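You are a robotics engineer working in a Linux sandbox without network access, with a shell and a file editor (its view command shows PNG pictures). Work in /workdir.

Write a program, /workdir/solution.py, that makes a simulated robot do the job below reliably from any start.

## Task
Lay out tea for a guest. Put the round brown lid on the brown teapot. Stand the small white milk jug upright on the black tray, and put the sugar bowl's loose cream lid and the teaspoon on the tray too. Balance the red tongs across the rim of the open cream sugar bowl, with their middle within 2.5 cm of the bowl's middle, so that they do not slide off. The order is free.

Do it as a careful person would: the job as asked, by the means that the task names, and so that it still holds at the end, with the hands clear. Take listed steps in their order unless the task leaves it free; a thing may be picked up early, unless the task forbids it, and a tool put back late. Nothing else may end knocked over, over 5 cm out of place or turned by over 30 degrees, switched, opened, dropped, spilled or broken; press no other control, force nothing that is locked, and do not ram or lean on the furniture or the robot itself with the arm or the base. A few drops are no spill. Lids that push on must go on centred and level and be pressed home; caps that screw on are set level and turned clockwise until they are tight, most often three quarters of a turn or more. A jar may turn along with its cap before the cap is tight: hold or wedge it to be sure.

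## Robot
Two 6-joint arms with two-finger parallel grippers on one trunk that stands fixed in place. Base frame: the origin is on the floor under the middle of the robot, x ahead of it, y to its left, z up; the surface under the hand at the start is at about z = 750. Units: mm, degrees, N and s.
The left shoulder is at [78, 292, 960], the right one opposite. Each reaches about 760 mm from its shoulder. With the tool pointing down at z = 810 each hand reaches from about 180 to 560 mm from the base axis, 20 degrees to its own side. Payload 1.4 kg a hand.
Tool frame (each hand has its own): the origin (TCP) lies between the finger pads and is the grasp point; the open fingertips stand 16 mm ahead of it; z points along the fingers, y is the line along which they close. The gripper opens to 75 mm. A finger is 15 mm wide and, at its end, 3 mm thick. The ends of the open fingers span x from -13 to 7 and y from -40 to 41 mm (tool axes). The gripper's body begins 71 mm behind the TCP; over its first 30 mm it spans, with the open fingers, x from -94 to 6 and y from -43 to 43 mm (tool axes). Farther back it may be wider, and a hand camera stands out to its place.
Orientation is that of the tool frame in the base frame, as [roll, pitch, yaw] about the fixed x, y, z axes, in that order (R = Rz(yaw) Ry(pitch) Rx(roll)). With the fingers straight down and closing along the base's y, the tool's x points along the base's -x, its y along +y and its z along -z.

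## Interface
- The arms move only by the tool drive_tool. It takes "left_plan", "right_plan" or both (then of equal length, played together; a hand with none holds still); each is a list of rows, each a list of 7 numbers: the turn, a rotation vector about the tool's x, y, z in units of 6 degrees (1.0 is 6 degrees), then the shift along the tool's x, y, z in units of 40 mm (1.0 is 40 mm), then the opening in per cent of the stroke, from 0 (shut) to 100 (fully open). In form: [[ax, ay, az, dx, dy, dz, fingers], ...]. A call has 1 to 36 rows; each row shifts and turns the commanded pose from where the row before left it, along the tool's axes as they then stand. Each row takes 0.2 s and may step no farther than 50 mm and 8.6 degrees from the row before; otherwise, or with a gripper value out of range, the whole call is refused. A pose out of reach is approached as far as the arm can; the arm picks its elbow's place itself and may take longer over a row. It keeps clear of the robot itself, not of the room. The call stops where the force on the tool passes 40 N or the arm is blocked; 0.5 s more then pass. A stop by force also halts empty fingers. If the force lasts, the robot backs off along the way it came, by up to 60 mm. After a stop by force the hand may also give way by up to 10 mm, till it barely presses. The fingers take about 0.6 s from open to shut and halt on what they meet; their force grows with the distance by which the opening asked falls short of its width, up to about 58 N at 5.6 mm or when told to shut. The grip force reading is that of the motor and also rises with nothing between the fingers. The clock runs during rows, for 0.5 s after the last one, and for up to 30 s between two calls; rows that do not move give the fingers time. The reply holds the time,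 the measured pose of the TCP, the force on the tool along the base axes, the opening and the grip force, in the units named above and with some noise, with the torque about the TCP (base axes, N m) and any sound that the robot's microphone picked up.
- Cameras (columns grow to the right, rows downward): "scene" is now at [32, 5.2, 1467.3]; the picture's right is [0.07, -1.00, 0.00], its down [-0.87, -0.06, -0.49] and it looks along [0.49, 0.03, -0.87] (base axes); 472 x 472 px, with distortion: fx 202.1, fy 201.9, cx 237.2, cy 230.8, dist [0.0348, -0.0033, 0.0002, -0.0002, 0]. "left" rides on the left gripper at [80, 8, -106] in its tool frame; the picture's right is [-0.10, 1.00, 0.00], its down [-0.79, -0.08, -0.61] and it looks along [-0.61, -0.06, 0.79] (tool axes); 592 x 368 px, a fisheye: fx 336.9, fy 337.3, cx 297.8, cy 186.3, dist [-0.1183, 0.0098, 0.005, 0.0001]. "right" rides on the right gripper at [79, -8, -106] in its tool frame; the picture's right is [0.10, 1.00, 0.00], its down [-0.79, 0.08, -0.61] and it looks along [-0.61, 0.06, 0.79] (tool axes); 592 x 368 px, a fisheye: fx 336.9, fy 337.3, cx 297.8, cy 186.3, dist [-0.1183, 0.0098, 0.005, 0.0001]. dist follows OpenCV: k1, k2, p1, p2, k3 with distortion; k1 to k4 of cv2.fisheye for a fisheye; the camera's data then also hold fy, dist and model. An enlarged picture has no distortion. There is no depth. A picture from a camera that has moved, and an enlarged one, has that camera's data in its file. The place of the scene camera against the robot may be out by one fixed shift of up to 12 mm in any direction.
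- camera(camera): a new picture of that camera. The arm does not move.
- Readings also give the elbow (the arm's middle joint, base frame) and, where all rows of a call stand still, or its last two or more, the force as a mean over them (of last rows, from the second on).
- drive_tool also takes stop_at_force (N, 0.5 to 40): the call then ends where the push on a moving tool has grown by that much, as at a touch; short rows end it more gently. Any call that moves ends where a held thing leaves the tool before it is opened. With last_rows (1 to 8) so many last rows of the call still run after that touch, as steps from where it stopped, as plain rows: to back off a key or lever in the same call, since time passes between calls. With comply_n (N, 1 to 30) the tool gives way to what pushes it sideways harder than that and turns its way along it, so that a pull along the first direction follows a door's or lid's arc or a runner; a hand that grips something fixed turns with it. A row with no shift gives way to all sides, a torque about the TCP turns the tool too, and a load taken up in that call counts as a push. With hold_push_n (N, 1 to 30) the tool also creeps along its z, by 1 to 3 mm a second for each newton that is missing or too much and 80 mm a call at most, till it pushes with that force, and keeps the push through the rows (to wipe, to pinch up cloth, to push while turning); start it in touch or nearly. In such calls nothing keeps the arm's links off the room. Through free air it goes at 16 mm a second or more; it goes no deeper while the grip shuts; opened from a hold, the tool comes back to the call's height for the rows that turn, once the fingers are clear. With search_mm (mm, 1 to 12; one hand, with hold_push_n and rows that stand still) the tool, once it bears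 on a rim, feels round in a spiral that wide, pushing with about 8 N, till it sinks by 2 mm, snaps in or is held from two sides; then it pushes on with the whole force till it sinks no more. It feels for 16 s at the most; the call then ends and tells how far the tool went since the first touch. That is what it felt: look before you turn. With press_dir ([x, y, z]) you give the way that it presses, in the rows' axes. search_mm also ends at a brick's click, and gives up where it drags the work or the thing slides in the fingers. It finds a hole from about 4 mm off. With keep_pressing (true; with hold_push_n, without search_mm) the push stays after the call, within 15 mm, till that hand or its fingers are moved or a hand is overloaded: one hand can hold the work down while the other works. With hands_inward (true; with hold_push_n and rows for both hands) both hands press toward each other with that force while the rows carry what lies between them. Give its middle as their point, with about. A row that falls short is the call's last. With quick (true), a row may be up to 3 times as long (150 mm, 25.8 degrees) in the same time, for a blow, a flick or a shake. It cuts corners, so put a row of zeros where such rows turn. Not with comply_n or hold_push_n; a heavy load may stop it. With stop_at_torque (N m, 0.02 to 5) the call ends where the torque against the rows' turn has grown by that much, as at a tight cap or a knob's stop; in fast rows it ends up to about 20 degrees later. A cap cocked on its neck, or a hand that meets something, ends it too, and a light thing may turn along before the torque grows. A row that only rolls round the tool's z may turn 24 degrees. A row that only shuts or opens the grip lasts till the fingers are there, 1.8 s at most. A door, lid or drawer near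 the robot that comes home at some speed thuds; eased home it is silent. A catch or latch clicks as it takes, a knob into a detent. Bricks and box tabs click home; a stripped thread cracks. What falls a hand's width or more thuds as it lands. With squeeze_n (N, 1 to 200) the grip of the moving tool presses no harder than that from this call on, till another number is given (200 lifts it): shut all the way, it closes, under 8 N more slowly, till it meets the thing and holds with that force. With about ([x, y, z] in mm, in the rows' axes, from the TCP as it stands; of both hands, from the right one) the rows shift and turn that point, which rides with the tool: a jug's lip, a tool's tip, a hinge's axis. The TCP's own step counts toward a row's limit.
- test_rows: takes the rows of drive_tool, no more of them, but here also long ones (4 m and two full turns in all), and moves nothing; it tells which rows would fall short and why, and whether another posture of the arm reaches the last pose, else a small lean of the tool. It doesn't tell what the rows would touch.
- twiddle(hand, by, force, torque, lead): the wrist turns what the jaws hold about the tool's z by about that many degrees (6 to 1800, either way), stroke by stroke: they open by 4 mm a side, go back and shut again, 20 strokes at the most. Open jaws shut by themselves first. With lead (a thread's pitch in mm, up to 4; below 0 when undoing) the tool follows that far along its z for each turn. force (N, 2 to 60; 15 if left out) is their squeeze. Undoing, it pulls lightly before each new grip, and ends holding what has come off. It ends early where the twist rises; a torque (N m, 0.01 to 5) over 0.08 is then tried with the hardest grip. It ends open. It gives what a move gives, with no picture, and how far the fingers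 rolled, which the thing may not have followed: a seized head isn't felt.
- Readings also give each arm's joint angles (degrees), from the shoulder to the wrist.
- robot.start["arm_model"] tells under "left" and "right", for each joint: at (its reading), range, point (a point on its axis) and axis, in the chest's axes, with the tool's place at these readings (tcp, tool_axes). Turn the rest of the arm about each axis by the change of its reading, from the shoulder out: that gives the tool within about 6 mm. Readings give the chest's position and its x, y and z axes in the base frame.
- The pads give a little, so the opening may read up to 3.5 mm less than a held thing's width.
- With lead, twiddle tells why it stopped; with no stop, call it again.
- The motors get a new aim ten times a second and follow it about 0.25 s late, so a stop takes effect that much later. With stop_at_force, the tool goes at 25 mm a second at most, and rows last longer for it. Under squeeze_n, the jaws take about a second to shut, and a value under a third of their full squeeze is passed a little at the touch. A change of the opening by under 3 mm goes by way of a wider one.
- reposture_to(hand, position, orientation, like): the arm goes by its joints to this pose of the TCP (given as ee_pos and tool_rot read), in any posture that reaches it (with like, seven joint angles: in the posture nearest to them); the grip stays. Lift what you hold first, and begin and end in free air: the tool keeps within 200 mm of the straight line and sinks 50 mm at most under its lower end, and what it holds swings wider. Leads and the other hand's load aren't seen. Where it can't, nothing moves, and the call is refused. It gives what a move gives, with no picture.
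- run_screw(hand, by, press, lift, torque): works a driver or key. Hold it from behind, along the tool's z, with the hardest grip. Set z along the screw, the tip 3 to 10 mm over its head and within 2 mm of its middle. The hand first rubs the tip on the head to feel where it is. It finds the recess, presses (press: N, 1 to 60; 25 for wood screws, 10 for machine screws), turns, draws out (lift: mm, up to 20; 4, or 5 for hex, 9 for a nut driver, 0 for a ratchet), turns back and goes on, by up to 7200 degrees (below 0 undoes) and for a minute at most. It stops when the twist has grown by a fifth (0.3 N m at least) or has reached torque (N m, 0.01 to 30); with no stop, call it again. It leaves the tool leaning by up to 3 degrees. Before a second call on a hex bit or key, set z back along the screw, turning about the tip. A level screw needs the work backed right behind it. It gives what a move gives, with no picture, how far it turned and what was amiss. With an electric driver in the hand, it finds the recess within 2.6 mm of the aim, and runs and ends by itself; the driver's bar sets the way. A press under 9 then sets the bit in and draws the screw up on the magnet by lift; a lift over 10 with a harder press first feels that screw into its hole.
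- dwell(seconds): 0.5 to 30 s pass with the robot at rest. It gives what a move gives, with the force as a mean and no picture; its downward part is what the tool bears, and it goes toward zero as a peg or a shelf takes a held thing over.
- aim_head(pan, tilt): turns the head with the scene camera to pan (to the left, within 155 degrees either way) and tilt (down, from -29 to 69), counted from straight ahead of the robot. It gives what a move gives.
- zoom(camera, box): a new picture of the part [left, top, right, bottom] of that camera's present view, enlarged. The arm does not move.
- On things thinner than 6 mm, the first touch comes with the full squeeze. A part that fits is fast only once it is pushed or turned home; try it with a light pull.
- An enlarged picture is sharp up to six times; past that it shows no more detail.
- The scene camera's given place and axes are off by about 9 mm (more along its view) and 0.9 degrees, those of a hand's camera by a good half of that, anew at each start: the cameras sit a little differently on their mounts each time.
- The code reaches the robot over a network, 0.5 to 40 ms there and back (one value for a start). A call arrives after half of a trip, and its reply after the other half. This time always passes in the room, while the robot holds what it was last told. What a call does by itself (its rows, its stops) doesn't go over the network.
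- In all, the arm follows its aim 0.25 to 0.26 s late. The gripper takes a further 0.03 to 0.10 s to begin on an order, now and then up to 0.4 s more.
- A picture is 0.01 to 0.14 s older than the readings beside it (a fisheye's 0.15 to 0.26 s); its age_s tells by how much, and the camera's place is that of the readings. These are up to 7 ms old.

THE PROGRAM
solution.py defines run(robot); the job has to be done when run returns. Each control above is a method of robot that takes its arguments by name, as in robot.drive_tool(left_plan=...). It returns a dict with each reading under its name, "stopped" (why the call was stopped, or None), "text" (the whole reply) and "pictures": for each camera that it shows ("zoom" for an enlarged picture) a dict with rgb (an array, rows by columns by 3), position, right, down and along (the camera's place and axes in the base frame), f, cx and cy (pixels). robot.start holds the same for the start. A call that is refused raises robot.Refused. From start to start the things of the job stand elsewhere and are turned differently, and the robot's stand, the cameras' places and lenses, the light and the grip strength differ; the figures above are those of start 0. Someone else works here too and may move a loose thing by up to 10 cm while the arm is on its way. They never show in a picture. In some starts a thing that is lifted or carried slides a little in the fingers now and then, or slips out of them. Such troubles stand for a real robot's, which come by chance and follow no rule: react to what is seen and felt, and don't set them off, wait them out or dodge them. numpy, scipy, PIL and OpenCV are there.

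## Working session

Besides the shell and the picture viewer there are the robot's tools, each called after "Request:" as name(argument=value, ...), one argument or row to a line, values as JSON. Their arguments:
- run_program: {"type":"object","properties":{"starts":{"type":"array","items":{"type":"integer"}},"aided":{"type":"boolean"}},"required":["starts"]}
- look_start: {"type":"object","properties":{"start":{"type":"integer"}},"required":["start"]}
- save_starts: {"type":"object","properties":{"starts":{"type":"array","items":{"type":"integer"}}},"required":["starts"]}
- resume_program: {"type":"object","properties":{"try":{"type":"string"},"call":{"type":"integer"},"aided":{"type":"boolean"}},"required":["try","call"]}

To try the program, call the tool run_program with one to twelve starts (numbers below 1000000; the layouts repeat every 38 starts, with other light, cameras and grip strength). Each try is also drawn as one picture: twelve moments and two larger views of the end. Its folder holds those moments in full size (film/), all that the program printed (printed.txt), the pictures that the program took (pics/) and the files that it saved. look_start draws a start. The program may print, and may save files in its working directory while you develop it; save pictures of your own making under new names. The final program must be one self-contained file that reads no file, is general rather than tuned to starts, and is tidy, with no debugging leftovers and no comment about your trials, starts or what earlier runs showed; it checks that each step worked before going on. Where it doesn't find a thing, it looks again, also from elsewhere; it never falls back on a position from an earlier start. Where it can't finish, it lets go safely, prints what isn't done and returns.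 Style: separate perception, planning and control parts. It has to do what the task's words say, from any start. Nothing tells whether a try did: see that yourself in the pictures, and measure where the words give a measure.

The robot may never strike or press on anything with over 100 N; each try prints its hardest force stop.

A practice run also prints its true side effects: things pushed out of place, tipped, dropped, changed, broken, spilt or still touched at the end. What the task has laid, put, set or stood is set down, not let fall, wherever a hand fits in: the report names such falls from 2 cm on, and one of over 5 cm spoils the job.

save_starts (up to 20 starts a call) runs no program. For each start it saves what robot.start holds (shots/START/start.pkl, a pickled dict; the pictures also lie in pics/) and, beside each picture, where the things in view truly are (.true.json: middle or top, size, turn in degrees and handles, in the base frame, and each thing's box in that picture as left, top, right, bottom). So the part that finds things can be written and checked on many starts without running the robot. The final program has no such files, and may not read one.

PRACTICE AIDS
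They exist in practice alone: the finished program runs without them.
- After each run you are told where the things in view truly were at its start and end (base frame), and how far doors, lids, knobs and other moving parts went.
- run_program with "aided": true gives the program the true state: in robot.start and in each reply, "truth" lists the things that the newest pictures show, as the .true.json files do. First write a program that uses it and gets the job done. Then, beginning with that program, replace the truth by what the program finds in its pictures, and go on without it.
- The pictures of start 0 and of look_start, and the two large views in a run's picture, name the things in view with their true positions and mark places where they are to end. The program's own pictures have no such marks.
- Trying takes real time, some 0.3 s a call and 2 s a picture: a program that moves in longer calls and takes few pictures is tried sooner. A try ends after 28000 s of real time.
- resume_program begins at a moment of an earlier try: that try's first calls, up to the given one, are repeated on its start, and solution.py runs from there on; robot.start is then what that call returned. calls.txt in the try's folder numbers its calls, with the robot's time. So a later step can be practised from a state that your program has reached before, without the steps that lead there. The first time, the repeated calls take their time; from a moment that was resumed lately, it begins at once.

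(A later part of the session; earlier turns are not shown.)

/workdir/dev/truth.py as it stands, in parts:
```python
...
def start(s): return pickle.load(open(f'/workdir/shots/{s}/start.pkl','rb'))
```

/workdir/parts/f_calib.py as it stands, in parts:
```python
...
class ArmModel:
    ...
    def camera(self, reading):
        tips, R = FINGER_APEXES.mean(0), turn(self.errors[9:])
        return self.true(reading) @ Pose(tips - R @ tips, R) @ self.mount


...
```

Request:
run_program(
  starts=[510,511,512,513,514,515,516,517,518,519,521,522],
)

```text
start 510: the program ran to its end; ended at 382 s after 389 calls; force stops 0; side effects: none; picture: runs/052_start510/film.png
truly, at the start (base frame, mm): teapot lid middle [629.0, 251.0, 770.0], turned 94.0 degrees; teapot middle [677.0, 400.0, 797.0], turned 0.0 degrees; milk jug middle [663.0, -42.0, 800.0], turned 176.0 degrees; tea tray top [430.0, -178.0, 755.0], turned -75.0 degrees; sugar bowl lid middle [636.0, 74.0, 768.0], turned -26.0 degrees; teaspoon middle [405.0, 71.0, 757.0], turned -14.0 degrees; tongs middle [508.0, 385.0, 765.0], turned -90.0 degrees; sugar bowl middle [448.0, 232.0, 782.0], turned -109.0 degrees; leather tray middle [430.0, -178.0, 761.0], turned -75.0 degrees
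truly, at the end (base frame, mm): teapot lid middle [678.0, 401.0, 854.0], turned 68.0 degrees; teapot middle [677.0, 400.0, 797.0], turned 0.0 degrees; milk jug middle [438.0, -247.0, 805.0], turned 180.0 degrees; tea tray top [430.0, -178.0, 755.0], turned -75.0 degrees; sugar bowl lid middle [411.0, -98.0, 773.0], turned -54.0 degrees; teaspoon middle [445.0, -189.0, 762.0], turned 13.0 degrees; tongs middle [448.0, 236.0, 824.0], turned -10.0 degrees; sugar bowl middle [448.0, 232.0, 782.0], turned -109.0 degrees; leather tray middle [430.0, -178.0, 761.0], turned -75.0 degrees; tea bag middle [597.0, -460.0, 760.0]
truly, parts that move: top desk drawer slides from 0 (shut) to 360 (open) mm: 0 at the start, 0 to 0 on the way, 0 at the end; kettle lid turns from 0 (shut) to 80 (open) degrees: 0 at the start, 0 to 0 on the way, 0 at the end; kettle lid button slides from 0 (shut) to 3 (open) mm: -0 at the start, -0 to -0 on the way, -0 at the end; kettle switch turns from 0 (shut) to 14 (open) degrees: 0 at the start, 0 to 0 on the way, 0 at the end; earbud case lid turns from 0 (shut) to 100 (open) degrees: -0 at the start, -0 to -0 on the way, -0 at the end; middle desk drawer slides from 0 (shut) to 360 (open) mm: 0 at the start, 0 to 0 on the way, 0 at the end
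Tea is laid out.

start 511: the program ran to its end; ended at 361 s after 369 calls; force stops 0; side effects: none; picture: runs/052_start511/film.png
truly, at the start (base frame, mm): teapot lid middle [575.0, 227.0, 770.0], turned -176.0 degrees; teapot middle [677.0, 350.0, 797.0], turned 0.0 degrees; milk jug middle [608.0, -60.0, 800.0], turned 0.0 degrees; tea tray top [402.0, -271.0, 755.0], turned 85.0 degrees; sugar bowl lid middle [591.0, 34.0, 768.0], turned 85.0 degrees; teaspoon middle [461.0, 38.0, 757.0], turned 6.0 degrees; tongs middle [389.0, 338.0, 765.0], turned -90.0 degrees; sugar bowl middle [454.0, 131.0, 782.0], turned 162.0 degrees; leather tray middle [402.0, -271.0, 761.0], turned 85.0 degrees
truly, at the end (base frame, mm): teapot lid middle [680.0, 350.0, 854.0], turned -163.0 degrees; teapot middle [677.0, 350.0, 797.0], turned 0.0 degrees; milk jug middle [417.0, -355.0, 805.0], turned -14.0 degrees; tea tray top [402.0, -271.0, 755.0], turned 85.0 degrees; sugar bowl lid middle [373.0, -189.0, 773.0], turned 24.0 degrees; teaspoon middle [406.0, -271.0, 762.0], turned 26.0 degrees; tongs middle [447.0, 127.0, 824.0], turned 156.0 degrees; sugar bowl middle [454.0, 131.0, 782.0], turned 163.0 degrees; leather tray middle [402.0, -271.0, 761.0], turned 85.0 degrees; tea bag middle [597.0, -510.0, 760.0]
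truly, parts that move: top desk drawer slides from 0 (shut) to 360 (open) mm: 0 at the start, 0 to 0 on the way, 0 at the end; kettle lid turns from 0 (shut) to 80 (open) degrees: 0 at the start, 0 to 0 on the way, 0 at the end; kettle switch turns from 0 (shut) to 14 (open) degrees: 0 at the start, 0 to 0 on the way, 0 at the end; desk light switch rocker turns from -7 (shut) to 7 (open) degrees: 7 at the start, 7 to 7 on the way, 7 at the end; kettle lid button slides from 0 (shut) to 3 (open) mm: -0 at the start, -0 to -0 on the way, -0 at the end; earbud case lid turns from 0 (shut) to 100 (open) degrees: -0 at the start, -0 to -0 on the way, -0 at the end; middle desk drawer slides from 0 (shut) to 360 (open) mm: 0 at the start, 0 to 0 on the way, 0 at the end
Tea is laid out.

start 512: the program ran to its end; ended at 385 s after 388 calls; force stops 0; side effects: none; picture: runs/052_start512/film.png
truly, at the start (base frame, mm): teapot lid middle [519.0, 299.0, 770.0], turned -106.0 degrees; teapot middle [640.0, 386.0, 797.0], turned 90.0 degrees; milk jug middle [574.0, -77.0, 800.0], turned -90.0 degrees; tea tray top [340.0, -266.0, 755.0], turned -88.0 degrees; sugar bowl lid middle [648.0, 77.0, 768.0], turned 159.0 degrees; teaspoon middle [348.0, 33.0, 757.0], turned -108.0 degrees; tongs middle [453.0, 439.0, 765.0], turned -90.0 degrees; sugar bowl middle [354.0, 252.0, 782.0], turned 169.0 degrees; leather tray middle [340.0, -266.0, 761.0], turned -88.0 degrees; top desk drawer middle [459.0, 80.0, 613.0], slid to 0.0 (shut 0.0, open 360.0)
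truly, at the end (base frame, mm): teapot lid middle [638.0, 389.0, 854.0], turned -77.0 degrees; teapot middle [640.0, 386.0, 797.0], turned 90.0 degrees; milk jug middle [349.0, -353.0, 805.0], turned -164.0 degrees; tea tray top [340.0, -266.0, 755.0], turned -88.0 degrees; sugar bowl lid middle [317.0, -183.0, 773.0], turned 118.0 degrees; teaspoon middle [367.0, -262.0, 762.0], turned -155.0 degrees; tongs middle [350.0, 247.0, 824.0], turned 171.0 degrees; sugar bowl middle [354.0, 252.0, 782.0], turned 169.0 degrees; leather tray middle [340.0, -266.0, 761.0], turned -88.0 degrees; tea bag middle [547.0, -510.0, 760.0]
truly, parts that move: top desk drawer slides from 0 (shut) to 360 (open) mm: 0 at the start, 0 to 0 on the way, 0 at the end; kettle lid turns from 0 (shut) to 80 (open) degrees: 0 at the start, 0 to 0 on the way, 0 at the end; kettle switch turns from 0 (shut) to 14 (open) degrees: 0 at the start, 0 to 0 on the way, 0 at the end; kettle lid button slides from 0 (shut) to 3 (open) mm: -0 at the start, -0 to -0 on the way, -0 at the end; desk light switch rocker turns from -7 (shut) to 7 (open) degrees: 7 at the start, 7 to 7 on the way, 7 at the end; earbud case lid turns from 0 (shut) to 100 (open) degrees: -0 at the start, -0 to -0 on the way, -0 at the end; middle desk drawer slides from 0 (shut) to 360 (open) mm: 0 at the start, 0 to 0 on the way, 0 at the end
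Moving the tongs: the hand camera does not find the tongs.
Tea is laid out.

start 513: the program ran to its end; ended at 574 s after 590 calls; force stops 0; side effects: none; picture: runs/052_start513/film.png
truly, at the start (base frame, mm): teapot lid middle [532.0, 199.0, 770.0], turned -72.0 degrees; teapot middle [562.0, 456.0, 797.0], turned -94.0 degrees; milk jug middle [508.0, -10.0, 800.0], turned 0.0 degrees; tea tray top [360.0, -220.0, 755.0], turned -90.0 degrees; sugar bowl lid middle [555.0, 95.0, 768.0], turned 177.0 degrees; teaspoon middle [227.0, 86.0, 757.0], turned 111.0 degrees; tongs middle [403.0, 393.0, 765.0], turned -90.0 degrees; sugar bowl middle [310.0, 332.0, 782.0], turned -161.0 degrees; leather tray middle [360.0, -220.0, 761.0], turned -90.0 degrees; top desk drawer middle [409.0, 130.0, 613.0], slid to 0.0 (shut 0.0, open 360.0)
truly, at the end (base frame, mm): teapot lid middle [488.0, 440.0, 854.0], turned -24.0 degrees; teapot middle [490.0, 442.0, 797.0], turned -90.0 degrees; milk jug middle [396.0, -307.0, 805.0], turned -37.0 degrees; tea tray top [360.0, -220.0, 755.0], turned -90.0 degrees; sugar bowl lid middle [320.0, -143.0, 773.0], turned 141.0 degrees; teaspoon middle [367.0, -220.0, 762.0], turned 39.0 degrees; tongs middle [303.0, 325.0, 824.0], turned -173.0 degrees; sugar bowl middle [309.0, 332.0, 782.0], turned -161.0 degrees; tea bag middle [497.0, -460.0, 760.0]; leather tray middle [360.0, -220.0, 761.0], turned -90.0 degrees; tea bag middle [560.0, -458.0, 760.0]; bamboo dish middle [560.0, -458.0, 757.0], turned -89.0 degrees; mobile phone middle [563.0, 629.0, 755.0], turned -84.0 degrees
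truly, parts that move: top desk drawer slides from 0 (shut) to 360 (open) mm: 0 at the start, 0 to 0 on the way, 0 at the end; kettle lid turns from 0 (shut) to 80 (open) degrees: 0 at the start, 0 to 0 on the way, 0 at the end; kettle switch turns from 0 (shut) to 14 (open) degrees: 0 at the start, 0 to 0 on the way, 0 at the end; desk light switch rocker turns from -7 (shut) to 7 (open) degrees: 7 at the start, 7 to 7 on the way, 7 at the end; kettle lid button slides from 0 (shut) to 3 (open) mm: -0 at the start, -0 to -0 on the way, -0 at the end; earbud case lid turns from 0 (shut) to 100 (open) degrees: -0 at the start, -0 to -0 on the way, -0 at the end; middle desk drawer slides from 0 (shut) to 360 (open) mm: 0 at the start, 0 to 0 on the way, 0 at the end
Moving the teapot lid: it does not sink into the opening.
Moving the tongs: they have slid in the fingers.
Tea is laid out.

start 514: the program ran to its end; ended at 420 s after 436 calls; force stops 0; side effects: none; picture: runs/052_start514/film.png
truly, at the start (base frame, mm): teapot lid middle [572.0, 275.0, 770.0], turned 55.0 degrees; teapot middle [627.0, 400.0, 797.0], turned 0.0 degrees; milk jug middle [600.0, -13.0, 800.0], turned -5.0 degrees; tea tray top [410.0, -220.0, 755.0], turned -90.0 degrees; sugar bowl lid middle [550.0, 96.0, 768.0], turned 165.0 degrees; teaspoon middle [302.0, 26.0, 757.0], turned 20.0 degrees; tongs middle [402.0, 530.0, 765.0], turned -90.0 degrees; sugar bowl middle [379.0, 210.0, 782.0], turned -52.0 degrees; leather tray middle [410.0, -220.0, 761.0], turned -90.0 degrees; top desk drawer middle [459.0, 130.0, 613.0], slid to 0.0 (shut 0.0, open 360.0)
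truly, at the end (base frame, mm): teapot lid middle [682.0, 428.0, 854.0], turned 80.0 degrees; teapot middle [680.0, 428.0, 797.0], turned -7.0 degrees; milk jug middle [450.0, -307.0, 805.0], turned -37.0 degrees; tea tray top [410.0, -220.0, 755.0], turned -90.0 degrees; sugar bowl lid middle [377.0, -139.0, 773.0], turned 124.0 degrees; teaspoon middle [426.0, -221.0, 762.0], turned 34.0 degrees; tongs middle [372.0, 205.0, 824.0], turned 164.0 degrees; sugar bowl middle [379.0, 210.0, 782.0], turned -52.0 degrees; leather tray middle [410.0, -220.0, 761.0], turned -90.0 degrees; tea bag middle [547.0, -460.0, 760.0]
truly, parts that move: top desk drawer slides from 0 (shut) to 360 (open) mm: 0 at the start, 0 to 0 on the way, 0 at the end; kettle lid turns from 0 (shut) to 80 (open) degrees: 0 at the start, 0 to 0 on the way, 0 at the end; kettle switch turns from 0 (shut) to 14 (open) degrees: 0 at the start, 0 to 0 on the way, 0 at the end; kettle lid button slides from 0 (shut) to 3 (open) mm: -0 at the start, -0 to -0 on the way, -0 at the end; desk light switch rocker turns from -7 (shut) to 7 (open) degrees: 7 at the start, 7 to 7 on the way, 7 at the end; earbud case lid turns from 0 (shut) to 100 (open) degrees: -0 at the start, -0 to -0 on the way, -0 at the end; middle desk drawer slides from 0 (shut) to 360 (open) mm: 0 at the start, 0 to 0 on the way, 0 at the end
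Moving the teapot lid: the teapot is not where it was.
Tea is laid out.

start 515: the program ran to its end; ended at 397 s after 414 calls; force stops 0; side effects: none; picture: runs/052_start515/film.png
truly, at the start (base frame, mm): teapot lid middle [522.0, 122.0, 770.0], turned -20.0 degrees; teapot middle [641.0, 298.0, 797.0], turned 91.0 degrees; milk jug middle [558.0, -110.0, 800.0], turned 0.0 degrees; tea tray top [410.0, -320.0, 755.0], turned -90.0 degrees; sugar bowl lid middle [634.0, 5.0, 768.0], turned -54.0 degrees; teaspoon middle [392.0, -20.0, 757.0], turned 168.0 degrees; tongs middle [414.0, 349.0, 765.0], turned -90.0 degrees; sugar bowl middle [381.0, 79.0, 782.0], turned -161.0 degrees; leather tray middle [410.0, -320.0, 761.0], turned -90.0 degrees; mobile phone middle [613.0, 529.0, 755.0], turned -84.0 degrees; top desk drawer middle [459.0, 30.0, 613.0], slid to 0.0 (shut 0.0, open 360.0)
truly, at the end (base frame, mm): teapot lid middle [641.0, 302.0, 854.0], turned 2.0 degrees; teapot middle [641.0, 298.0, 797.0], turned 91.0 degrees; milk jug middle [409.0, -408.0, 805.0], turned -30.0 degrees; tea tray top [410.0, -320.0, 755.0], turned -90.0 degrees; sugar bowl lid middle [375.0, -240.0, 773.0], turned -78.0 degrees; teaspoon middle [413.0, -337.0, 762.0], turned 146.0 degrees; tongs middle [377.0, 75.0, 824.0], turned 144.0 degrees; sugar bowl middle [381.0, 79.0, 782.0], turned -161.0 degrees; leather tray middle [410.0, -320.0, 761.0], turned -90.0 degrees; tea bag middle [547.0, -560.0, 760.0]
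truly, parts that move: top desk drawer slides from 0 (shut) to 360 (open) mm: 0 at the start, 0 to 0 on the way, 0 at the end; kettle lid turns from 0 (shut) to 80 (open) degrees: 0 at the start, 0 to 0 on the way, 0 at the end; kettle switch turns from 0 (shut) to 14 (open) degrees: 0 at the start, 0 to 0 on the way, 0 at the end; kettle lid button slides from 0 (shut) to 3 (open) mm: -0 at the start, -0 to -0 on the way, -0 at the end; desk light switch rocker turns from -7 (shut) to 7 (open) degrees: 7 at the start, 7 to 7 on the way, 7 at the end; earbud case lid turns from 0 (shut) to 100 (open) degrees: -0 at the start, -0 to -0 on the way, -0 at the end; middle desk drawer slides from 0 (shut) to 360 (open) mm: 0 at the start, 0 to 0 on the way, 0 at the end
Moving the teaspoon: the fingers have lost their hold.
Tea is laid out.

start 516: the program ran to its end; ended at 373 s after 379 calls; force stops 0; side effects: none; picture: runs/052_start516/film.png
truly, at the start (base frame, mm): teapot lid middle [497.0, 118.0, 770.0], turned -131.0 degrees; teapot middle [634.0, 381.0, 797.0], turned 4.0 degrees; milk jug middle [551.0, -110.0, 800.0], turned -17.0 degrees; tea tray top [343.0, -316.0, 755.0], turned 95.0 degrees; sugar bowl lid middle [597.0, 2.0, 768.0], turned -88.0 degrees; teaspoon middle [408.0, 3.0, 757.0], turned 176.0 degrees; tongs middle [425.0, 359.0, 765.0], turned -90.0 degrees; sugar bowl middle [340.0, 109.0, 782.0], turned -131.0 degrees; leather tray middle [343.0, -316.0, 761.0], turned 95.0 degrees; cleaning cloth middle [645.0, -311.0, 755.0], its own corners [[497.0, -262.0, 751.0], [633.0, -445.0, 751.0], [776.0, -370.0, 754.0], [644.0, -192.0, 773.0]], 66% lying open
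truly, at the end (base frame, mm): teapot lid middle [639.0, 380.0, 854.0], turned -9.0 degrees; teapot middle [634.0, 381.0, 797.0], turned 4.0 degrees; milk jug middle [347.0, -403.0, 805.0], turned -31.0 degrees; tea tray top [343.0, -316.0, 755.0], turned 95.0 degrees; sugar bowl lid middle [322.0, -239.0, 773.0], turned -111.0 degrees; teaspoon middle [350.0, -337.0, 762.0], turned 172.0 degrees; tongs middle [332.0, 107.0, 824.0], turned 144.0 degrees; sugar bowl middle [340.0, 109.0, 782.0], turned -131.0 degrees; leather tray middle [343.0, -316.0, 761.0], turned 95.0 degrees; tea bag middle [497.0, -560.0, 760.0]; mobile phone middle [563.0, 529.0, 755.0], turned -84.0 degrees; tea bag middle [560.0, -558.0, 760.0]; bamboo dish middle [560.0, -558.0, 757.0], turned -89.0 degrees
truly, parts that move: kettle lid turns from 0 (shut) to 80 (open) degrees: 0 at the start, 0 to 0 on the way, 0 at the end; kettle switch turns from 0 (shut) to 14 (open) degrees: 0 at the start, 0 to 0 on the way, 0 at the end; kettle lid button slides from 0 (shut) to 3 (open) mm: -0 at the start, -0 to -0 on the way, -0 at the end; desk light switch rocker turns from -7 (shut) to 7 (open) degrees: 7 at the start, 7 to 7 on the way, 7 at the end; middle desk drawer slides from 0 (shut) to 360 (open) mm: 0 at the start, 0 to 0 on the way, 0 at the end; earbud case lid turns from 0 (shut) to 100 (open) degrees: -0 at the start, -0 to -0 on the way, -0 at the end
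Moving the teapot lid: the hand camera does not find the teapot lid.
Tea is laid out.

start 517: the program ran to its end; ended at 492 s after 527 calls; force stops 0; side effects: none; picture: runs/052_start517/film.png
truly, at the start (base frame, mm): teapot lid middle [622.0, 204.0, 770.0], turned -22.0 degrees; teapot middle [618.0, 395.0, 797.0], turned -99.0 degrees; milk jug middle [558.0, -60.0, 800.0], turned 0.0 degrees; tea tray top [410.0, -270.0, 755.0], turned -90.0 degrees; sugar bowl lid middle [555.0, 46.0, 768.0], turned -10.0 degrees; teaspoon middle [296.0, 54.0, 757.0], turned 114.0 degrees; tongs middle [450.0, 293.0, 765.0], turned -90.0 degrees; sugar bowl middle [295.0, 300.0, 782.0], turned 36.0 degrees; leather tray middle [410.0, -270.0, 761.0], turned -90.0 degrees; top desk drawer middle [459.0, 80.0, 613.0], slid to 0.0 (shut 0.0, open 360.0)
truly, at the end (base frame, mm): teapot lid middle [617.0, 392.0, 854.0], turned 6.0 degrees; teapot middle [618.0, 395.0, 797.0], turned -99.0 degrees; milk jug middle [425.0, -352.0, 805.0], turned -14.0 degrees; tea tray top [411.0, -272.0, 755.0], turned -90.0 degrees; sugar bowl lid middle [375.0, -191.0, 773.0], turned -40.0 degrees; teaspoon middle [408.0, -269.0, 762.0], turned 27.0 degrees; tongs middle [291.0, 295.0, 824.0], turned -178.0 degrees; sugar bowl middle [295.0, 300.0, 782.0], turned 36.0 degrees; leather tray middle [411.0, -272.0, 761.0], turned -90.0 degrees; tea bag middle [547.0, -510.0, 760.0]
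truly, parts that move: top desk drawer slides from 0 (shut) to 360 (open) mm: 0 at the start, 0 to 0 on the way, 0 at the end; kettle lid turns from 0 (shut) to 80 (open) degrees: 0 at the start, 0 to 0 on the way, 0 at the end; kettle switch turns from 0 (shut) to 14 (open) degrees: 0 at the start, 0 to 0 on the way, 0 at the end; desk light switch rocker turns from -7 (shut) to 7 (open) degrees: 7 at the start, 7 to 7 on the way, 7 at the end; kettle lid button slides from 0 (shut) to 3 (open) mm: -0 at the start, -0 to -0 on the way, -0 at the end; earbud case lid turns from 0 (shut) to 100 (open) degrees: -0 at the start, -0 to -0 on the way, -0 at the end; middle desk drawer slides from 0 (shut) to 360 (open) mm: 0 at the start, 0 to 0 on the way, 0 at the end
Moving the teapot lid: it does not sink into the opening.
Tea is laid out.

start 518: the program ran to its end; ended at 442 s after 448 calls; force stops 0; side effects: none; picture: runs/052_start518/film.png
truly, at the start (base frame, mm): teapot lid middle [486.0, 228.0, 770.0], turned -121.0 degrees; teapot middle [492.0, 454.0, 797.0], turned -98.0 degrees; milk jug middle [508.0, -10.0, 800.0], turned 0.0 degrees; tea tray top [360.0, -220.0, 755.0], turned -90.0 degrees; sugar bowl lid middle [521.0, 102.0, 768.0], turned 128.0 degrees; teaspoon middle [285.0, 5.0, 757.0], turned -170.0 degrees; tongs middle [370.0, 361.0, 765.0], turned -90.0 degrees; sugar bowl middle [309.0, 200.0, 782.0], turned 62.0 degrees; leather tray middle [360.0, -220.0, 761.0], turned -90.0 degrees; top desk drawer middle [409.0, 130.0, 613.0], slid to 0.0 (shut 0.0, open 360.0); stoneware cup middle [719.0, 237.0, 785.0], turned 111.0 degrees; stoneware cup middle [719.0, 325.0, 785.0], turned 44.0 degrees
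truly, at the end (base frame, mm): teapot lid middle [491.0, 452.0, 854.0], turned -17.0 degrees; teapot middle [492.0, 454.0, 797.0], turned -98.0 degrees; milk jug middle [385.0, -296.0, 805.0], turned -11.0 degrees; tea tray top [360.0, -220.0, 755.0], turned -90.0 degrees; sugar bowl lid middle [324.0, -137.0, 773.0], turned 93.0 degrees; teaspoon middle [370.0, -215.0, 762.0], turned -164.0 degrees; tongs middle [312.0, 203.0, 824.0], turned -32.0 degrees; sugar bowl middle [309.0, 200.0, 782.0], turned 62.0 degrees; tea bag middle [497.0, -460.0, 760.0]; leather tray middle [360.0, -220.0, 761.0], turned -90.0 degrees; tea bag middle [560.0, -458.0, 760.0]; bamboo dish middle [560.0, -458.0, 757.0], turned -89.0 degrees; mobile phone middle [563.0, 629.0, 755.0], turned -84.0 degrees
truly, parts that move: top desk drawer slides from 0 (shut) to 360 (open) mm: 0 at the start, 0 to 0 on the way, 0 at the end; kettle lid turns from 0 (shut) to 80 (open) degrees: 0 at the start, 0 to 0 on the way, 0 at the end; kettle switch turns from 0 (shut) to 14 (open) degrees: 0 at the start, 0 to 0 on the way, 0 at the end; desk light switch rocker turns from -7 (shut) to 7 (open) degrees: 7 at the start, 7 to 7 on the way, 7 at the end; kettle lid button slides from 0 (shut) to 3 (open) mm: -0 at the start, -0 to -0 on the way, -0 at the end; middle desk drawer slides from 0 (shut) to 360 (open) mm: 0 at the start, 0 to 0 on the way, 0 at the end; earbud case lid turns from 0 (shut) to 100 (open) degrees: -0 at the start, -0 to -0 on the way, -0 at the end
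Moving the teapot lid: the fingers have lost their hold.
Moving the teapot lid: the hand camera does not find the teapot lid.
Moving the teapot lid: the hand camera does not find the teapot lid.
Tea is laid out.

start 519: the program ran to its end; ended at 365 s after 373 calls; force stops 0; side effects: none; picture: runs/052_start519/film.png
truly, at the start (base frame, mm): teapot lid middle [575.0, 212.0, 770.0], turned -132.0 degrees; teapot middle [626.0, 425.0, 797.0], turned 177.0 degrees; milk jug middle [558.0, -60.0, 800.0], turned 0.0 degrees; tea tray top [410.0, -270.0, 755.0], turned -90.0 degrees; sugar bowl lid middle [655.0, 36.0, 768.0], turned 7.0 degrees; teaspoon middle [406.0, 70.0, 757.0], turned 42.0 degrees; tongs middle [441.0, 260.0, 765.0], turned -90.0 degrees; sugar bowl middle [329.0, 249.0, 782.0], turned -122.0 degrees; leather tray middle [410.0, -270.0, 761.0], turned -90.0 degrees; top desk drawer middle [459.0, 80.0, 613.0], slid to 0.0 (shut 0.0, open 360.0); mobile phone middle [613.0, 579.0, 755.0], turned -84.0 degrees
truly, at the end (base frame, mm): teapot lid middle [623.0, 426.0, 854.0], turned -110.0 degrees; teapot middle [626.0, 425.0, 797.0], turned 177.0 degrees; milk jug middle [428.0, -350.0, 805.0], turned -16.0 degrees; tea tray top [410.0, -270.0, 755.0], turned -90.0 degrees; sugar bowl lid middle [375.0, -192.0, 773.0], turned -28.0 degrees; teaspoon middle [429.0, -268.0, 762.0], turned 27.0 degrees; tongs middle [330.0, 252.0, 824.0], turned -32.0 degrees; sugar bowl middle [329.0, 249.0, 782.0], turned -122.0 degrees; leather tray middle [410.0, -270.0, 761.0], turned -90.0 degrees; tea bag middle [547.0, -510.0, 760.0]
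truly, parts that move: top desk drawer slides from 0 (shut) to 360 (open) mm: 0 at the start, 0 to 0 on the way, 0 at the end; kettle lid turns from 0 (shut) to 80 (open) degrees: 0 at the start, 0 to 0 on the way, 0 at the end; kettle lid button slides from 0 (shut) to 3 (open) mm: -0 at the start, -0 to -0 on the way, -0 at the end; kettle switch turns from 0 (shut) to 14 (open) degrees: 0 at the start, 0 to 0 on the way, 0 at the end; desk light switch rocker turns from -7 (shut) to 7 (open) degrees: 7 at the start, 7 to 7 on the way, 7 at the end; earbud case lid turns from 0 (shut) to 100 (open) degrees: -0 at the start, -0 to -0 on the way, -0 at the end; middle desk drawer slides from 0 (shut) to 360 (open) mm: 0 at the start, 0 to 0 on the way, 0 at the end
Tea is laid out.

start 521: the program ran to its end; ended at 442 s after 437 calls; force stops 0; side effects: none; picture: runs/052_start521/film.png
truly, at the start (base frame, mm): teapot lid middle [631.0, 217.0, 770.0], turned -135.0 degrees; teapot middle [627.0, 350.0, 797.0], turned 0.0 degrees; milk jug middle [558.0, -60.0, 800.0], turned 0.0 degrees; tea tray top [379.0, -252.0, 755.0], turned 178.0 degrees; sugar bowl lid middle [550.0, 63.0, 768.0], turned 58.0 degrees; teaspoon middle [450.0, 37.0, 757.0], turned 100.0 degrees; tongs middle [444.0, 301.0, 765.0], turned -90.0 degrees; sugar bowl middle [351.0, 109.0, 782.0], turned 22.0 degrees; leather tray middle [379.0, -252.0, 761.0], turned 178.0 degrees; top desk drawer middle [459.0, 80.0, 613.0], slid to 0.0 (shut 0.0, open 360.0)
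truly, at the end (base frame, mm): teapot lid middle [629.0, 351.0, 854.0], turned -123.0 degrees; teapot middle [627.0, 350.0, 797.0], turned 0.0 degrees; milk jug middle [448.0, -240.0, 805.0], turned -42.0 degrees; tea tray top [379.0, -252.0, 755.0], turned 178.0 degrees; sugar bowl lid middle [332.0, -221.0, 773.0], turned 11.0 degrees; teaspoon middle [390.0, -287.0, 762.0], turned 5.0 degrees; tongs middle [343.0, 111.0, 824.0], turned 148.0 degrees; sugar bowl middle [351.0, 109.0, 782.0], turned 22.0 degrees; leather tray middle [379.0, -252.0, 761.0], turned 178.0 degrees; tea bag middle [547.0, -510.0, 760.0]
truly, parts that move: top desk drawer slides from 0 (shut) to 360 (open) mm: 0 at the start, 0 to 0 on the way, 0 at the end; kettle lid turns from 0 (shut) to 80 (open) degrees: 0 at the start, 0 to 0 on the way, 0 at the end; kettle switch turns from 0 (shut) to 14 (open) degrees: 0 at the start, 0 to 0 on the way, 0 at the end; kettle lid button slides from 0 (shut) to 3 (open) mm: -0 at the start, -0 to -0 on the way, -0 at the end; desk light switch rocker turns from -7 (shut) to 7 (open) degrees: 7 at the start, 7 to 7 on the way, 7 at the end; earbud case lid turns from 0 (shut) to 100 (open) degrees: -0 at the start, -0 to -0 on the way, -0 at the end; middle desk drawer slides from 0 (shut) to 360 (open) mm: 0 at the start, 0 to 0 on the way, 0 at the end
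Moving the sugar bowl lid: the fingers have not taken a proper hold.
Moving the milk jug: the hand camera does not find the milk jug.
Tea is laid out.

start 522: the program ran to its end; ended at 394 s after 403 calls; force stops 0; side effects: none; picture: runs/052_start522/film.png
truly, at the start (base frame, mm): teapot lid middle [601.0, 252.0, 770.0], turned 20.0 degrees; teapot middle [573.0, 442.0, 797.0], turned 94.0 degrees; milk jug middle [607.0, -27.0, 800.0], turned -90.0 degrees; tea tray top [410.0, -220.0, 755.0], turned -90.0 degrees; sugar bowl lid middle [669.0, 91.0, 768.0], turned -88.0 degrees; teaspoon middle [322.0, 89.0, 757.0], turned 93.0 degrees; tongs middle [452.0, 424.0, 765.0], turned -90.0 degrees; sugar bowl middle [416.0, 168.0, 782.0], turned 56.0 degrees; leather tray middle [410.0, -220.0, 761.0], turned -90.0 degrees; top desk drawer middle [459.0, 130.0, 613.0], slid to 0.0 (shut 0.0, open 360.0)
truly, at the end (base frame, mm): teapot lid middle [573.0, 446.0, 854.0], turned 38.0 degrees; teapot middle [573.0, 442.0, 797.0], turned 94.0 degrees; milk jug middle [414.0, -300.0, 805.0], turned -163.0 degrees; tea tray top [410.0, -220.0, 755.0], turned -90.0 degrees; sugar bowl lid middle [377.0, -142.0, 773.0], turned -125.0 degrees; teaspoon middle [428.0, -222.0, 762.0], turned 23.0 degrees; tongs middle [408.0, 165.0, 824.0], turned 159.0 degrees; sugar bowl middle [416.0, 168.0, 782.0], turned 57.0 degrees; leather tray middle [410.0, -220.0, 761.0], turned -90.0 degrees; tea bag middle [547.0, -460.0, 760.0]
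truly, parts that move: top desk drawer slides from 0 (shut) to 360 (open) mm: 0 at the start, 0 to 0 on the way, 0 at the end; kettle lid turns from 0 (shut) to 80 (open) degrees: 0 at the start, 0 to 0 on the way, 0 at the end; kettle switch turns from 0 (shut) to 14 (open) degrees: 0 at the start, 0 to 0 on the way, 0 at the end; kettle lid button slides from 0 (shut) to 3 (open) mm: -0 at the start, -0 to -0 on the way, -0 at the end; desk light switch rocker turns from -7 (shut) to 7 (open) degrees: 7 at the start, 7 to 7 on the way, 7 at the end; earbud case lid turns from 0 (shut) to 100 (open) degrees: -0 at the start, -0 to -0 on the way, -0 at the end; middle desk drawer slides from 0 (shut) to 360 (open) mm: 0 at the start, 0 to 0 on the way, 0 at the end
Moving the teaspoon: the fingers have lost their hold.
Tea is laid out.
```

```bash
cd /workdir; for p in 025 026 027 028 029 030 031 032 033 034 035 036 037 039 040 041 042 043 047 052; do n=0; s=""; for d in runs/${p}_*; do [ -f $d/dbg.txt ] || continue; s="$s $(grep -c 'lid above' $d/dbg.txt)"; done; echo $p $s; done; for s in 513 517; do echo == $s; grep -v nudge runs/052_start$s/dbg.txt | cut -c1-200 | grep -v "^[0-9]* [0-9.]*   \(spoon\|tongs\)" | awk '/MOVE teapot lid/{p=1} /MOVE [^t]|MOVE teas|MOVE tongs/{p=0} p' | head -60; done
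```

```text
025
026
027 9 1
028
029
030
031 1 1 1 1
032 1 1 1 8
033 1 1 1 3 1 1 1 1 1 2 1 1
034 1 1 2 1 1 1 1 1 1 1 1 1
035 2 3 1 1 1 1 1 1 1 2 1 1
036 1 2 1 1 1 1 1 2 1 1 1 1
037 0 19 1 0 2 1 2 1
039 0
040 0
041 3 1 1 1 1 1 1 6 1 1
042 4 7 3 8 17 1
043 11 1 1 1 1 1 2 2 1 3 1 1
047 1 8 1 1 4 1 1 2 2 1 1 1
052 2 1 1 8 1 1 1 8 1 1 1 1
== 513
40 36.2 MOVE teapot lid left 1.93 True 30.0 [540.4  185.03 791.66] [583.47 438.65 834.  ]
47 53.8   locate teapot lid 0.8 [ 3.55 -0.91  0.85] [-0.  0.]
54 58.9   locate teapot lid 0.75 [-0.77 -0.01  1.52] [0.01 0.  ]
59 62.7 pad at [ 0.59  0.27 10.59] 752.38
60 64.9 gap 19.0
69 71.1   held 0.82 [-1.4  -0.03  6.03] tilt [-0.34  4.26  0.23]
69 71.1 carry 1.91 [583.47 438.65 834.  ] 81.81
72 78.5   held 0.91 [-1.4  -0.03  6.03] tilt [0. 0. 0.]
77 82.5   held 0.89 [-1.4  -0.03  6.03] tilt [0. 0. 0.]
77 82.5   locate teapot 0.75 [ 2.24 -1.71  2.02] [ 0.   -0.01]
84 88.5   lid above 1.16
91 93.3   held 0.89 [-1.4  -0.03  6.03] tilt [0. 0. 0.]
91 93.3   locate teapot 0.76 [ 0.95  0.25 -0.33] [ 0.   -0.02]
97 98.4   lid above 1.14
101 100.9   held 0.87 [-1.4  -0.03  6.03] tilt [0. 0. 0.]
101 100.9   locate teapot 0.68 [-1.64 -1.18  2.04] [ 0.   -0.01]
109 107.7   lid above 0.22
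116 112.5   held 0.88 [-1.4  -0.03  6.03] tilt [0. 0. 0.]
116 112.5   locate teapot 0.76 [ 1.54 -0.15 -1.94] [ 0.01 -0.01]
123 118.5   lid above 3.12
127 121.0   held 0.88 [-1.4  -0.03  6.03] tilt [0. 0. 0.]
127 121.0   locate teapot 0.73 [-0.7  -0.72  0.93] [ 0.   -0.01]
134 127.0   lid above 1.45
141 132.1   held 0.88 [-1.4  -0.03  6.03] tilt [0. 0. 0.]
141 132.1   locate teapot 0.78 [ 1.93  0.73 -1.69] [ 0.01 -0.02]
152 141.2   lid above 2.55
157 144.4   held 0.88 [-1.4  -0.03  6.03] tilt [0. 0. 0.]
157 144.4   locate teapot 0.77 [ 0.94  0.49 -0.79] [ 0.   -0.01]
164 150.8   lid above 4.03
164 150.8 SETBACK it does not sink into the opening
169 154.6 carry 2.11 [545.26 183.86 750.  ] 0.0
172 161.4   held 0.88 [-1.4  -0.03  6.03] tilt [0. 0. 0.]
183 170.4   touch 6.69
200 180.3 survey 8 40 {'tray': [360.0, -233.3, 750.0, 88.6], 'sugar bowl': [326.3, 322.9, 750.0, 0.0], 'milk jug': [497.7, -25.1, 750.0, 0.0], 'sugar bowl lid': [565.6, 78.7, 750.0, 0.0], 'teapot': [5
200 180.3 MOVE teapot lid left 2.15 True 30.0 [541.49 186.79 791.66] [510.38 425.79 834.  ]
207 196.2   locate teapot lid 0.78 [ 2.23 -4.05  1.2 ] [0.   0.01]
214 201.3   locate teapot lid 0.75 [-0.1   0.95  1.7 ] [0.01 0.01]
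218 204.4 pad at [ 0.1   0.46 10.77] 752.9
219 206.5 gap 18.8
228 212.8   held 0.81 [-1.95 -0.11 10.13] tilt [-0.14  0.    0.08]
228 212.8 carry 2.07 [510.38 425.79 834.  ] 87.35
231 220.2   held 0.86 [-1.95 -0.11 10.13] tilt [0. 0. 0.]
236 224.4   held 0.86 [-1.95 -0.11 10.13] tilt [0. 0. 0.]
236 224.4   locate teapot 0.68 [ 1.11 -1.19  0.95] [ 0.01 -0.02]
247 233.4   lid above -6.55
256 240.8   check lid 0.82 0.61 0.8 2.32
271 248.2 survey 8 61 {'tray': [360.0, -233.3, 750.0, 88.6], 'sugar bowl': [326.3, 323.0, 750.0, 0.0], 'milk jug': [497.7, -25.0, 750.0, 0.0], 'sugar bowl lid': [565.6, 78.8, 750.0, 0.0], 'teapot': [5
== 517
40 35.0 MOVE teapot lid left 2.11 True 35.0 [626.2  209.84 791.19] [629.11 398.45 834.  ]
47 52.6   locate teapot lid 0.72 [ 0.2   0.02 -1.52] [-0.01  0.  ]
54 57.4   locate teapot lid 0.7 [-2.15  2.38  0.77] [ 0.   -0.01]
54 57.4   tipped 0.72 [-5.7   3.79  1.05] [ 0.16 -0.03]
59 61.5 pad at [-0.61  0.08  9.44] 749.25
60 63.7 gap 18.6
69 69.8   held 0.81 [-1.73 -0.08  9.32] tilt [-0.07  3.05  0.05]
69 69.8 carry 2.1 [629.11 398.45 834.  ] 87.08
72 77.3   held 0.89 [-1.73 -0.08  9.32] tilt [0. 0. 0.]
77 81.1   held 0.84 [-1.73 -0.08  9.32] tilt [0. 0. 0.]
77 81.1   locate teapot 0.67 [-3.61  3.22 -1.27] [-0.   -0.01]
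89 90.7   lid above 0.52
94 93.8   held 0.87 [-1.73 -0.08  9.32] tilt [0. 0. 0.]
94 93.8   locate teapot 0.69 [-0.38 -0.71  0.54] [-0.01 -0.01]
100 98.9   lid above -0.92
105 102.1   held 0.87 [-1.73 -0.08  9.32] tilt [0. 0. 0.]
105 102.1   locate teapot 0.69 [ 0.45 -0.38 -0.32] [-0.   -0.01]
116 110.8   lid above -0.0
123 115.7   held 0.86 [-1.73 -0.08  9.32] tilt [0. 0. 0.]
123 115.7   locate teapot 0.66 [ 0.12  0.03 -0.06] [-0.   -0.01]
132 123.0   lid above -2.72
136 125.5   held 0.86 [-1.73 -0.08  9.32] tilt [0. 0. 0.]
136 125.5   locate teapot 0.68 [-0.17  0.48 -0.79] [ 0.   -0.01]
143 131.3   lid above 2.11
149 135.2   held 0.87 [-1.73 -0.08  9.32] tilt [0. 0. 0.]
149 135.2   locate teapot 0.7 [0.29 0.5  0.71] [-0.   -0.02]
156 141.1   lid above 0.83
160 143.5   held 0.88 [-1.73 -0.08  9.32] tilt [0. 0. 0.]
160 143.5   locate teapot 0.72 [-1.19 -0.61  1.02] [-0.   -0.02]
169 150.9   lid above 1.34
169 150.9 SETBACK it does not sink into the opening
173 153.7 carry 2.8 [631.86 208.94 750.  ] 0.0
176 160.7   held 0.81 [-1.73 -0.08  9.32] tilt [0. 0. 0.]
190 171.4   touch 0.66
209 183.1 survey 8 37 {'tray': [416.9, -267.3, 750.0, 89.9], 'sugar bowl': [302.3, 304.6, 750.0, 0.0], 'milk jug': [547.9, -56.7, 750.0, 0.0], 'sugar bowl lid': [563.3, 50.0, 750.0, 0.0], 'teapot': [6
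209 183.1 MOVE teapot lid left 2.24 True 35.0 [629.41 207.36 791.19] [629.1 398.5 834. ]
216 198.6   locate teapot lid 0.78 [-0.26  2.38 -1.59] [-0.01 -0.  ]
223 203.7   locate teapot lid 0.69 [-0.98  1.53  0.19] [-0. -0.]
223 203.7   tipped 0.69 [-0.87  1.59  0.17] [-0.01 -0.01]
227 207.0 pad at [ 1.34 -0.   11.34] 748.6
228 208.9 gap 19.0
237 214.9   held 0.76 [-0.56 -0.31 11.09] tilt [-0.47  0.09  0.38]
237 214.9 carry 2.12 [629.1 398.5 834. ] 88.22
240 222.5   held 0.86 [-0.56 -0.31 11.09] tilt [0. 0. 0.]
246 227.0   held 0.83 [-0.56 -0.31 11.09] tilt [0. 0. 0.]
246 227.0   locate teapot 0.62 [-5.07  2.93 -0.54] [-0.   -0.01]
255 234.1   lid above -6.07
264 241.4   check lid 0.73 0.6 0.79 2.75
278 248.6 survey 8 40 {'tray': [416.9, -267.3, 750.0, 89.9], 'sugar bowl': [302.2, 304.6, 750.0, 0.0], 'milk jug': [547.8, -56.7, 750.0, 0.0], 'sugar bowl lid': [563.2, 50.0, 750.0, 0.0], 'teapot': [6
```

```bash
cd /workdir; cat > solution.py <<'EOF'
def run(robot):
    r = robot.camera(camera='left')
    for t in r.get('truth') or []:
        if 'teapot' in t['name']:
            print(t)
    print(robot.start['left_ee_pos'], robot.start['left_tool_rot'])
EOF
for s in 513 517; do awk '$1>=54 && $1<=90' runs/052_start$s/dbg.txt | cut -c1-120; done
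```

```text
54 58.9   locate teapot lid 0.75 [-0.77 -0.01  1.52] [0.01 0.  ]
54 58.9     nudge [ -3.37  -0.3  -21.61] [ 1.84 -1.1   6.58] 5.0 [-1.3, -0.2, 1.8]
55 59.8     nudge [ -1.17  -1.3  -16.31] [2.   0.11 6.28] 5.0 [4.0, -1.0, 1.0]
56 60.5     nudge [ 1.43 -0.7  -8.01] [0.22 0.42 2.98] 5.0 [-4.2, 0.7, 0.9]
57 61.3     nudge [-1.47  0.   -4.61] [2.12 0.21 4.58] 3.69 [2.0, -0.5, 1.6]
58 62.0     nudge [-1.17  0.5  -2.61] [ 2.85 -0.3   6.27] 2.09 [0.6, -1.5, 1.7]
59 62.7 pad at [ 0.59  0.27 10.59] 752.38
60 64.9 gap 19.0
60 64.9     nudge [ 0.42 -0.09 24.16] [ 1.97 -0.25  4.85] -7.0 [-0.1, -0.4, 2.0]
61 65.6     nudge [ 0.32 -0.09 24.06] [ 1.77 -0.19 -2.05] -7.0 [0.3, 0.3, -1.1]
62 66.4     nudge [ 4.92 -2.09 22.86] [-3.05  1.88 -7.85] -7.0 [-5.8, 0.5, 0.2]
63 67.1     nudge [ 4.32 -0.49 18.86] [ -5.89   1.74 -10.85] -7.0 [3.6, -0.9, -3.3]
64 67.8     nudge [ 3.22 -0.09 14.26] [ -7.81   1.68 -13.25] -7.0 [2.4, -0.2, -3.1]
65 68.6     nudge [-0.78  0.31  7.86] [ -6.07   1.34 -13.85] -6.29 [-0.4, 0.6, -2.7]
69 71.1   held 0.82 [-1.4  -0.03  6.03] tilt [-0.34  4.26  0.23]
69 71.1 carry 1.91 [583.47 438.65 834.  ] 81.81
72 78.5   held 0.91 [-1.4  -0.03  6.03] tilt [0. 0. 0.]
72 78.5     nudge [  3.68   1.5  -22.7 ] [-3.8  -1.54  0.59] 8.0 [-5.2, -2.2, -0.8]
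73 80.0     nudge [  2.88   1.7  -13.4 ] [-5.58 -2.79 -0.71] 8.0 [-4.8, -1.5, -0.5]
74 80.7     nudge [-2.02  0.3  -7.2 ] [-2.7  -2.58  1.09] 5.76 [5.6, 0.9, 1.1]
77 82.5   held 0.89 [-1.4  -0.03  6.03] tilt [0. 0. 0.]
77 82.5   locate teapot 0.75 [ 2.24 -1.71  2.02] [ 0.   -0.01]
77 82.5     nudge [-0.66 -1.98 -7.6 ] [-1.39 -2.39  3.25] 4.0 [0.7, 0.1, 0.0]
78 84.1     nudge [ 1.24 -1.08 -3.1 ] [-2.82 -1.9   2.75] 2.48 [-6.4, -2.3, 0.1]
79 84.8     nudge [ 0.84 -0.88 -1.2 ] [-3.28 -1.35  3.32] 0.96 [-1.5, -0.7, 1.2]
80 85.6     nudge [-0.45 -0.7  -6.72] [-2.67 -0.93  3.78] 3.0 [1.5, 1.1, 1.3]
81 86.3     nudge [-0.55 -0.9  -4.62] [-2.26 -0.24  4.68] 3.0 [-3.0, -1.1, 1.8]
82 87.0     nudge [-0.65  0.4  -2.02] [-1.77 -0.91  5.08] 3.0 [5.3, 2.3, 1.8]
83 87.8     nudge [-1.05 -0.2  -1.52] [-0.92 -0.58  7.58] 3.0 [1.6, 0.4, 3.4]
84 88.5   lid above 1.16
84 88.5     nudge [-1.63  0.12 11.11] [ 1.51 -0.44  9.98] -8.0 [-3.7, -0.9, 2.2]
85 89.3     nudge [ 1.47  0.52 11.21] [-0.45 -0.93  1.88] -8.0 [-7.9, -1.7, -1.8]
86 90.0     nudge [2.67 1.42 6.71] [-2.67 -2.19 -1.62] -5.37 [2.9, 0.7, 0.9]
87 90.7     nudge [2.27 1.32 5.71] [-4.14 -3.08 -5.98] -4.57 [-4.6, -1.1, -3.1]
88 91.5     nudge [0.87 0.82 3.31] [-4.32 -3.51 -8.15] -2.65 [-3.5, -0.8, -2.5]
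54 57.4   locate teapot lid 0.7 [-2.15  2.38  0.77] [ 0.   -0.01]
54 57.4   tipped 0.72 [-5.7   3.79  1.05] [ 0.16 -0.03]
54 57.4     nudge [ -2.89   2.47 -21.27] [2.86 0.68 9.21] 5.0 [-0.1, -0.2, 1.3]
55 58.6     nudge [ -0.09   0.97 -14.37] [2.08 0.45 7.31] 5.0 [0.5, -0.8, 1.4]
56 59.3     nudge [ 0.11  0.97 -9.77] [ 1.94 -0.22  7.71] 5.0 [-4.1, 0.7, 2.3]
57 60.0     nudge [ 0.41  0.87 -3.87] [ 1.56 -0.8   6.81] 3.09 [-3.2, 0.6, 0.2]
58 60.8     nudge [-1.69  0.67 -1.97] [ 3.37 -1.21  8.  ] 1.57 [-0.8, -0.4, 2.7]
59 61.5 pad at [-0.61  0.08  9.44] 749.25
60 63.7 gap 18.6
60 63.7     nudge [ 0.08 -0.01 24.  ] [ 3.06 -0.37  7.18] -7.0 [5.9, -0.8, 2.2]
61 64.4     nudge [ 0.18 -0.11 23.9 ] [ 2.9  -0.27  0.28] -7.0 [1.3, 0.1, 0.3]
62 65.1     nudge [ 0.38 -0.31 23.1 ] [ 2.58  0.01 -5.92] -7.0 [5.8, -0.7, -3.0]
63 65.8     nudge [ 5.28 -1.21 22.6 ] [ -2.58   1.13 -12.42] -7.0 [0.9, -0.1, -3.4]
64 66.6     nudge [ 5.78 -0.21 18.  ] [ -6.77   0.98 -14.82] -7.0 [9.9, -0.7, -3.4]
65 67.3     nudge [ 3.88 -0.81 12.9 ] [ -8.92   1.73 -16.72] -7.0 [-0.2, -1.5, -2.6]
69 69.8   held 0.81 [-1.73 -0.08  9.32] tilt [-0.07  3.05  0.05]
69 69.8 carry 2.1 [629.11 398.45 834.  ] 87.08
72 77.3   held 0.89 [-1.73 -0.08  9.32] tilt [0. 0. 0.]
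72 77.3     nudge [  2.19   0.26 -26.49] [-2.22 -0.27  1.73] 8.0 [-6.8, -2.0, -1.8]
73 78.6     nudge [  0.89   0.36 -20.79] [-2.46 -0.55  4.03] 8.0 [5.4, -0.1, 2.3]
74 79.3     nudge [  0.09  -0.14 -13.09] [-2.28 -0.3   4.33] 8.0 [0.6, -0.5, 0.9]
77 81.1   held 0.84 [-1.73 -0.08  9.32] tilt [0. 0. 0.]
77 81.1   locate teapot 0.67 [-3.61  3.22 -1.27] [-0.   -0.01]
77 81.1     nudge [-4.22  3.41 -8.39] [-2.64 -0.71  0.33] 0.0 [2.1, 0.0, 0.9]
78 82.6     nudge [-1.22  1.01 -4.39] [-2.69 -0.69 -3.67] 3.52 [6.8, 1.2, 0.8]
79 83.3     nudge [0.18 1.31 2.21] [-3.24 -1.7  -6.76] -1.76 [4.4, -0.3, -0.5]
80 84.1     nudge [ 0.68 -0.39  4.11] [ -3.86  -0.91 -10.42] -3.28 [10.4, 1.2, -1.5]
81 84.8     nudge [ 1.18 -0.29  4.21] [ -4.84  -0.74 -13.81] -3.36 [6.4, 0.5, -0.5]
82 85.5     nudge [0.78 0.11 3.21] [ -5.27  -0.93 -16.17] -2.56 [-1.9, -0.7, -3.1]
83 86.2     nudge [-0.14 -0.3  -5.8 ] [ -4.92  -0.6  -15.73] 3.0 [1.7, 0.2, -2.2]
84 87.0     nudge [-0.44 -0.3  -5.9 ] [ -4.52  -0.4  -12.63] 3.0 [6.4, 0.7, 0.1]
85 87.7     nudge [ 0.06 -0.2  -4.5 ] [ -4.72  -0.29 -11.03] 3.0 [6.8, 1.4, -0.3]
86 88.4     nudge [-0.54 -0.1  -2.3 ] [ -4.16  -0.25 -10.23] 3.0 [5.2, -0.4, 0.5]
87 89.1     nudge [-0.24  0.3  -0.4 ] [-4.08 -0.58 -9.13] 3.0 [10.6, 0.1, -0.7]
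88 89.8     nudge [-0.84  0.3   0.  ] [-3.31 -0.79 -6.53] 3.0 [1.5, -0.3, -0.2]
89 90.7   lid above 0.52
89 90.7     nudge [ 0.2  -0.33 11.52] [-2.73 -0.21 -3.03] -8.0 [7.0, -0.3, 0.3]
90 91.4     nudge [1.7  0.27 9.42] [-4.37 -0.58 -8.93] -7.53 [-7.0, -0.7, -2.0]
```

Request:
resume_program(
  try="052_start513",
  call=84,
  aided=true,
)

```text
start 513: the program ran to its end; ended at 89 s after 1 calls; force stops 0; side effects: teapot lid is still touched; picture: runs/053_start513/film.png
truly, at the start (base frame, mm): teapot lid middle [532.0, 199.0, 770.0], turned -72.0 degrees; teapot middle [562.0, 456.0, 797.0], turned -94.0 degrees; milk jug middle [508.0, -10.0, 800.0], turned 0.0 degrees; tea tray top [360.0, -220.0, 755.0], turned -90.0 degrees; sugar bowl lid middle [555.0, 95.0, 768.0], turned 177.0 degrees; teaspoon middle [227.0, 86.0, 757.0], turned 111.0 degrees; tongs middle [403.0, 393.0, 765.0], turned -90.0 degrees; sugar bowl middle [310.0, 332.0, 782.0], turned -161.0 degrees; leather tray middle [360.0, -220.0, 761.0], turned -90.0 degrees; top desk drawer middle [409.0, 130.0, 613.0], slid to 0.0 (shut 0.0, open 360.0)
truly, at the end (base frame, mm): teapot lid middle [567.0, 455.0, 859.0], turned -45.0 degrees; teapot middle [562.0, 456.0, 797.0], turned -94.0 degrees; milk jug middle [508.0, -10.0, 800.0], turned 0.0 degrees; tea tray top [360.0, -220.0, 755.0], turned -90.0 degrees; sugar bowl lid middle [555.0, 95.0, 768.0], turned 177.0 degrees; teaspoon middle [227.0, 86.0, 757.0], turned 111.0 degrees; tongs middle [403.0, 393.0, 765.0], turned -90.0 degrees; sugar bowl middle [310.0, 332.0, 782.0], turned -161.0 degrees; mobile phone middle [563.0, 629.0, 755.0], turned -84.0 degrees; stoneware cup middle [719.0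, 325.0, 785.0], turned 44.0 degrees; stoneware cup middle [719.0, 237.0, 785.0], turned 111.0 degrees; earbud case lid middle [682.0, 696.0, 770.0], turned to -0.0 degrees (shut 0.0, open 100.0); earbud case middle [682.0, 696.0, 757.0], turned -66.0 degrees; stoneware cup middle [827.0, 329.0, 785.0], turned -90.0 degrees; lipstick middle [725.0, 703.0, 755.0], turned -74.0 degrees; stoneware cup middle [818.0, 237.0, 785.0], turned -23.0 degrees
truly, parts that move: top desk drawer slides from 0 (shut) to 360 (open) mm: 0 at the start, 0 to 0 on the way, 0 at the end; kettle lid turns from 0 (shut) to 80 (open) degrees: 0 at the start, 0 to 0 on the way, 0 at the end; earbud case lid turns from 0 (shut) to 100 (open) degrees: -0 at the start, -0 to -0 on the way, -0 at the end
{'name': 'teapot lid', 'centre': [567.0, 455.0, 859.0], 'size': [73.0, 73.0, 40.0], 'yaw': -45.0, 'tilt': 5, 'foot_top_z': [835.0, 884.0], 'handles': [[566.0, 455.0, 875.0]]}
{'name': 'teapot', 'centre': [562.0, 456.0, 797.0], 'size': [213.0, 117.0, 94.0], 'yaw': -94.0, 'tilt': 0, 'foot_top_z': [750.0, 845.0], 'handles': [[555.0, 356.0, 804.0]]}
[564.3, 448.1, 866.3] [179.2, 30.2, -164.1]
```

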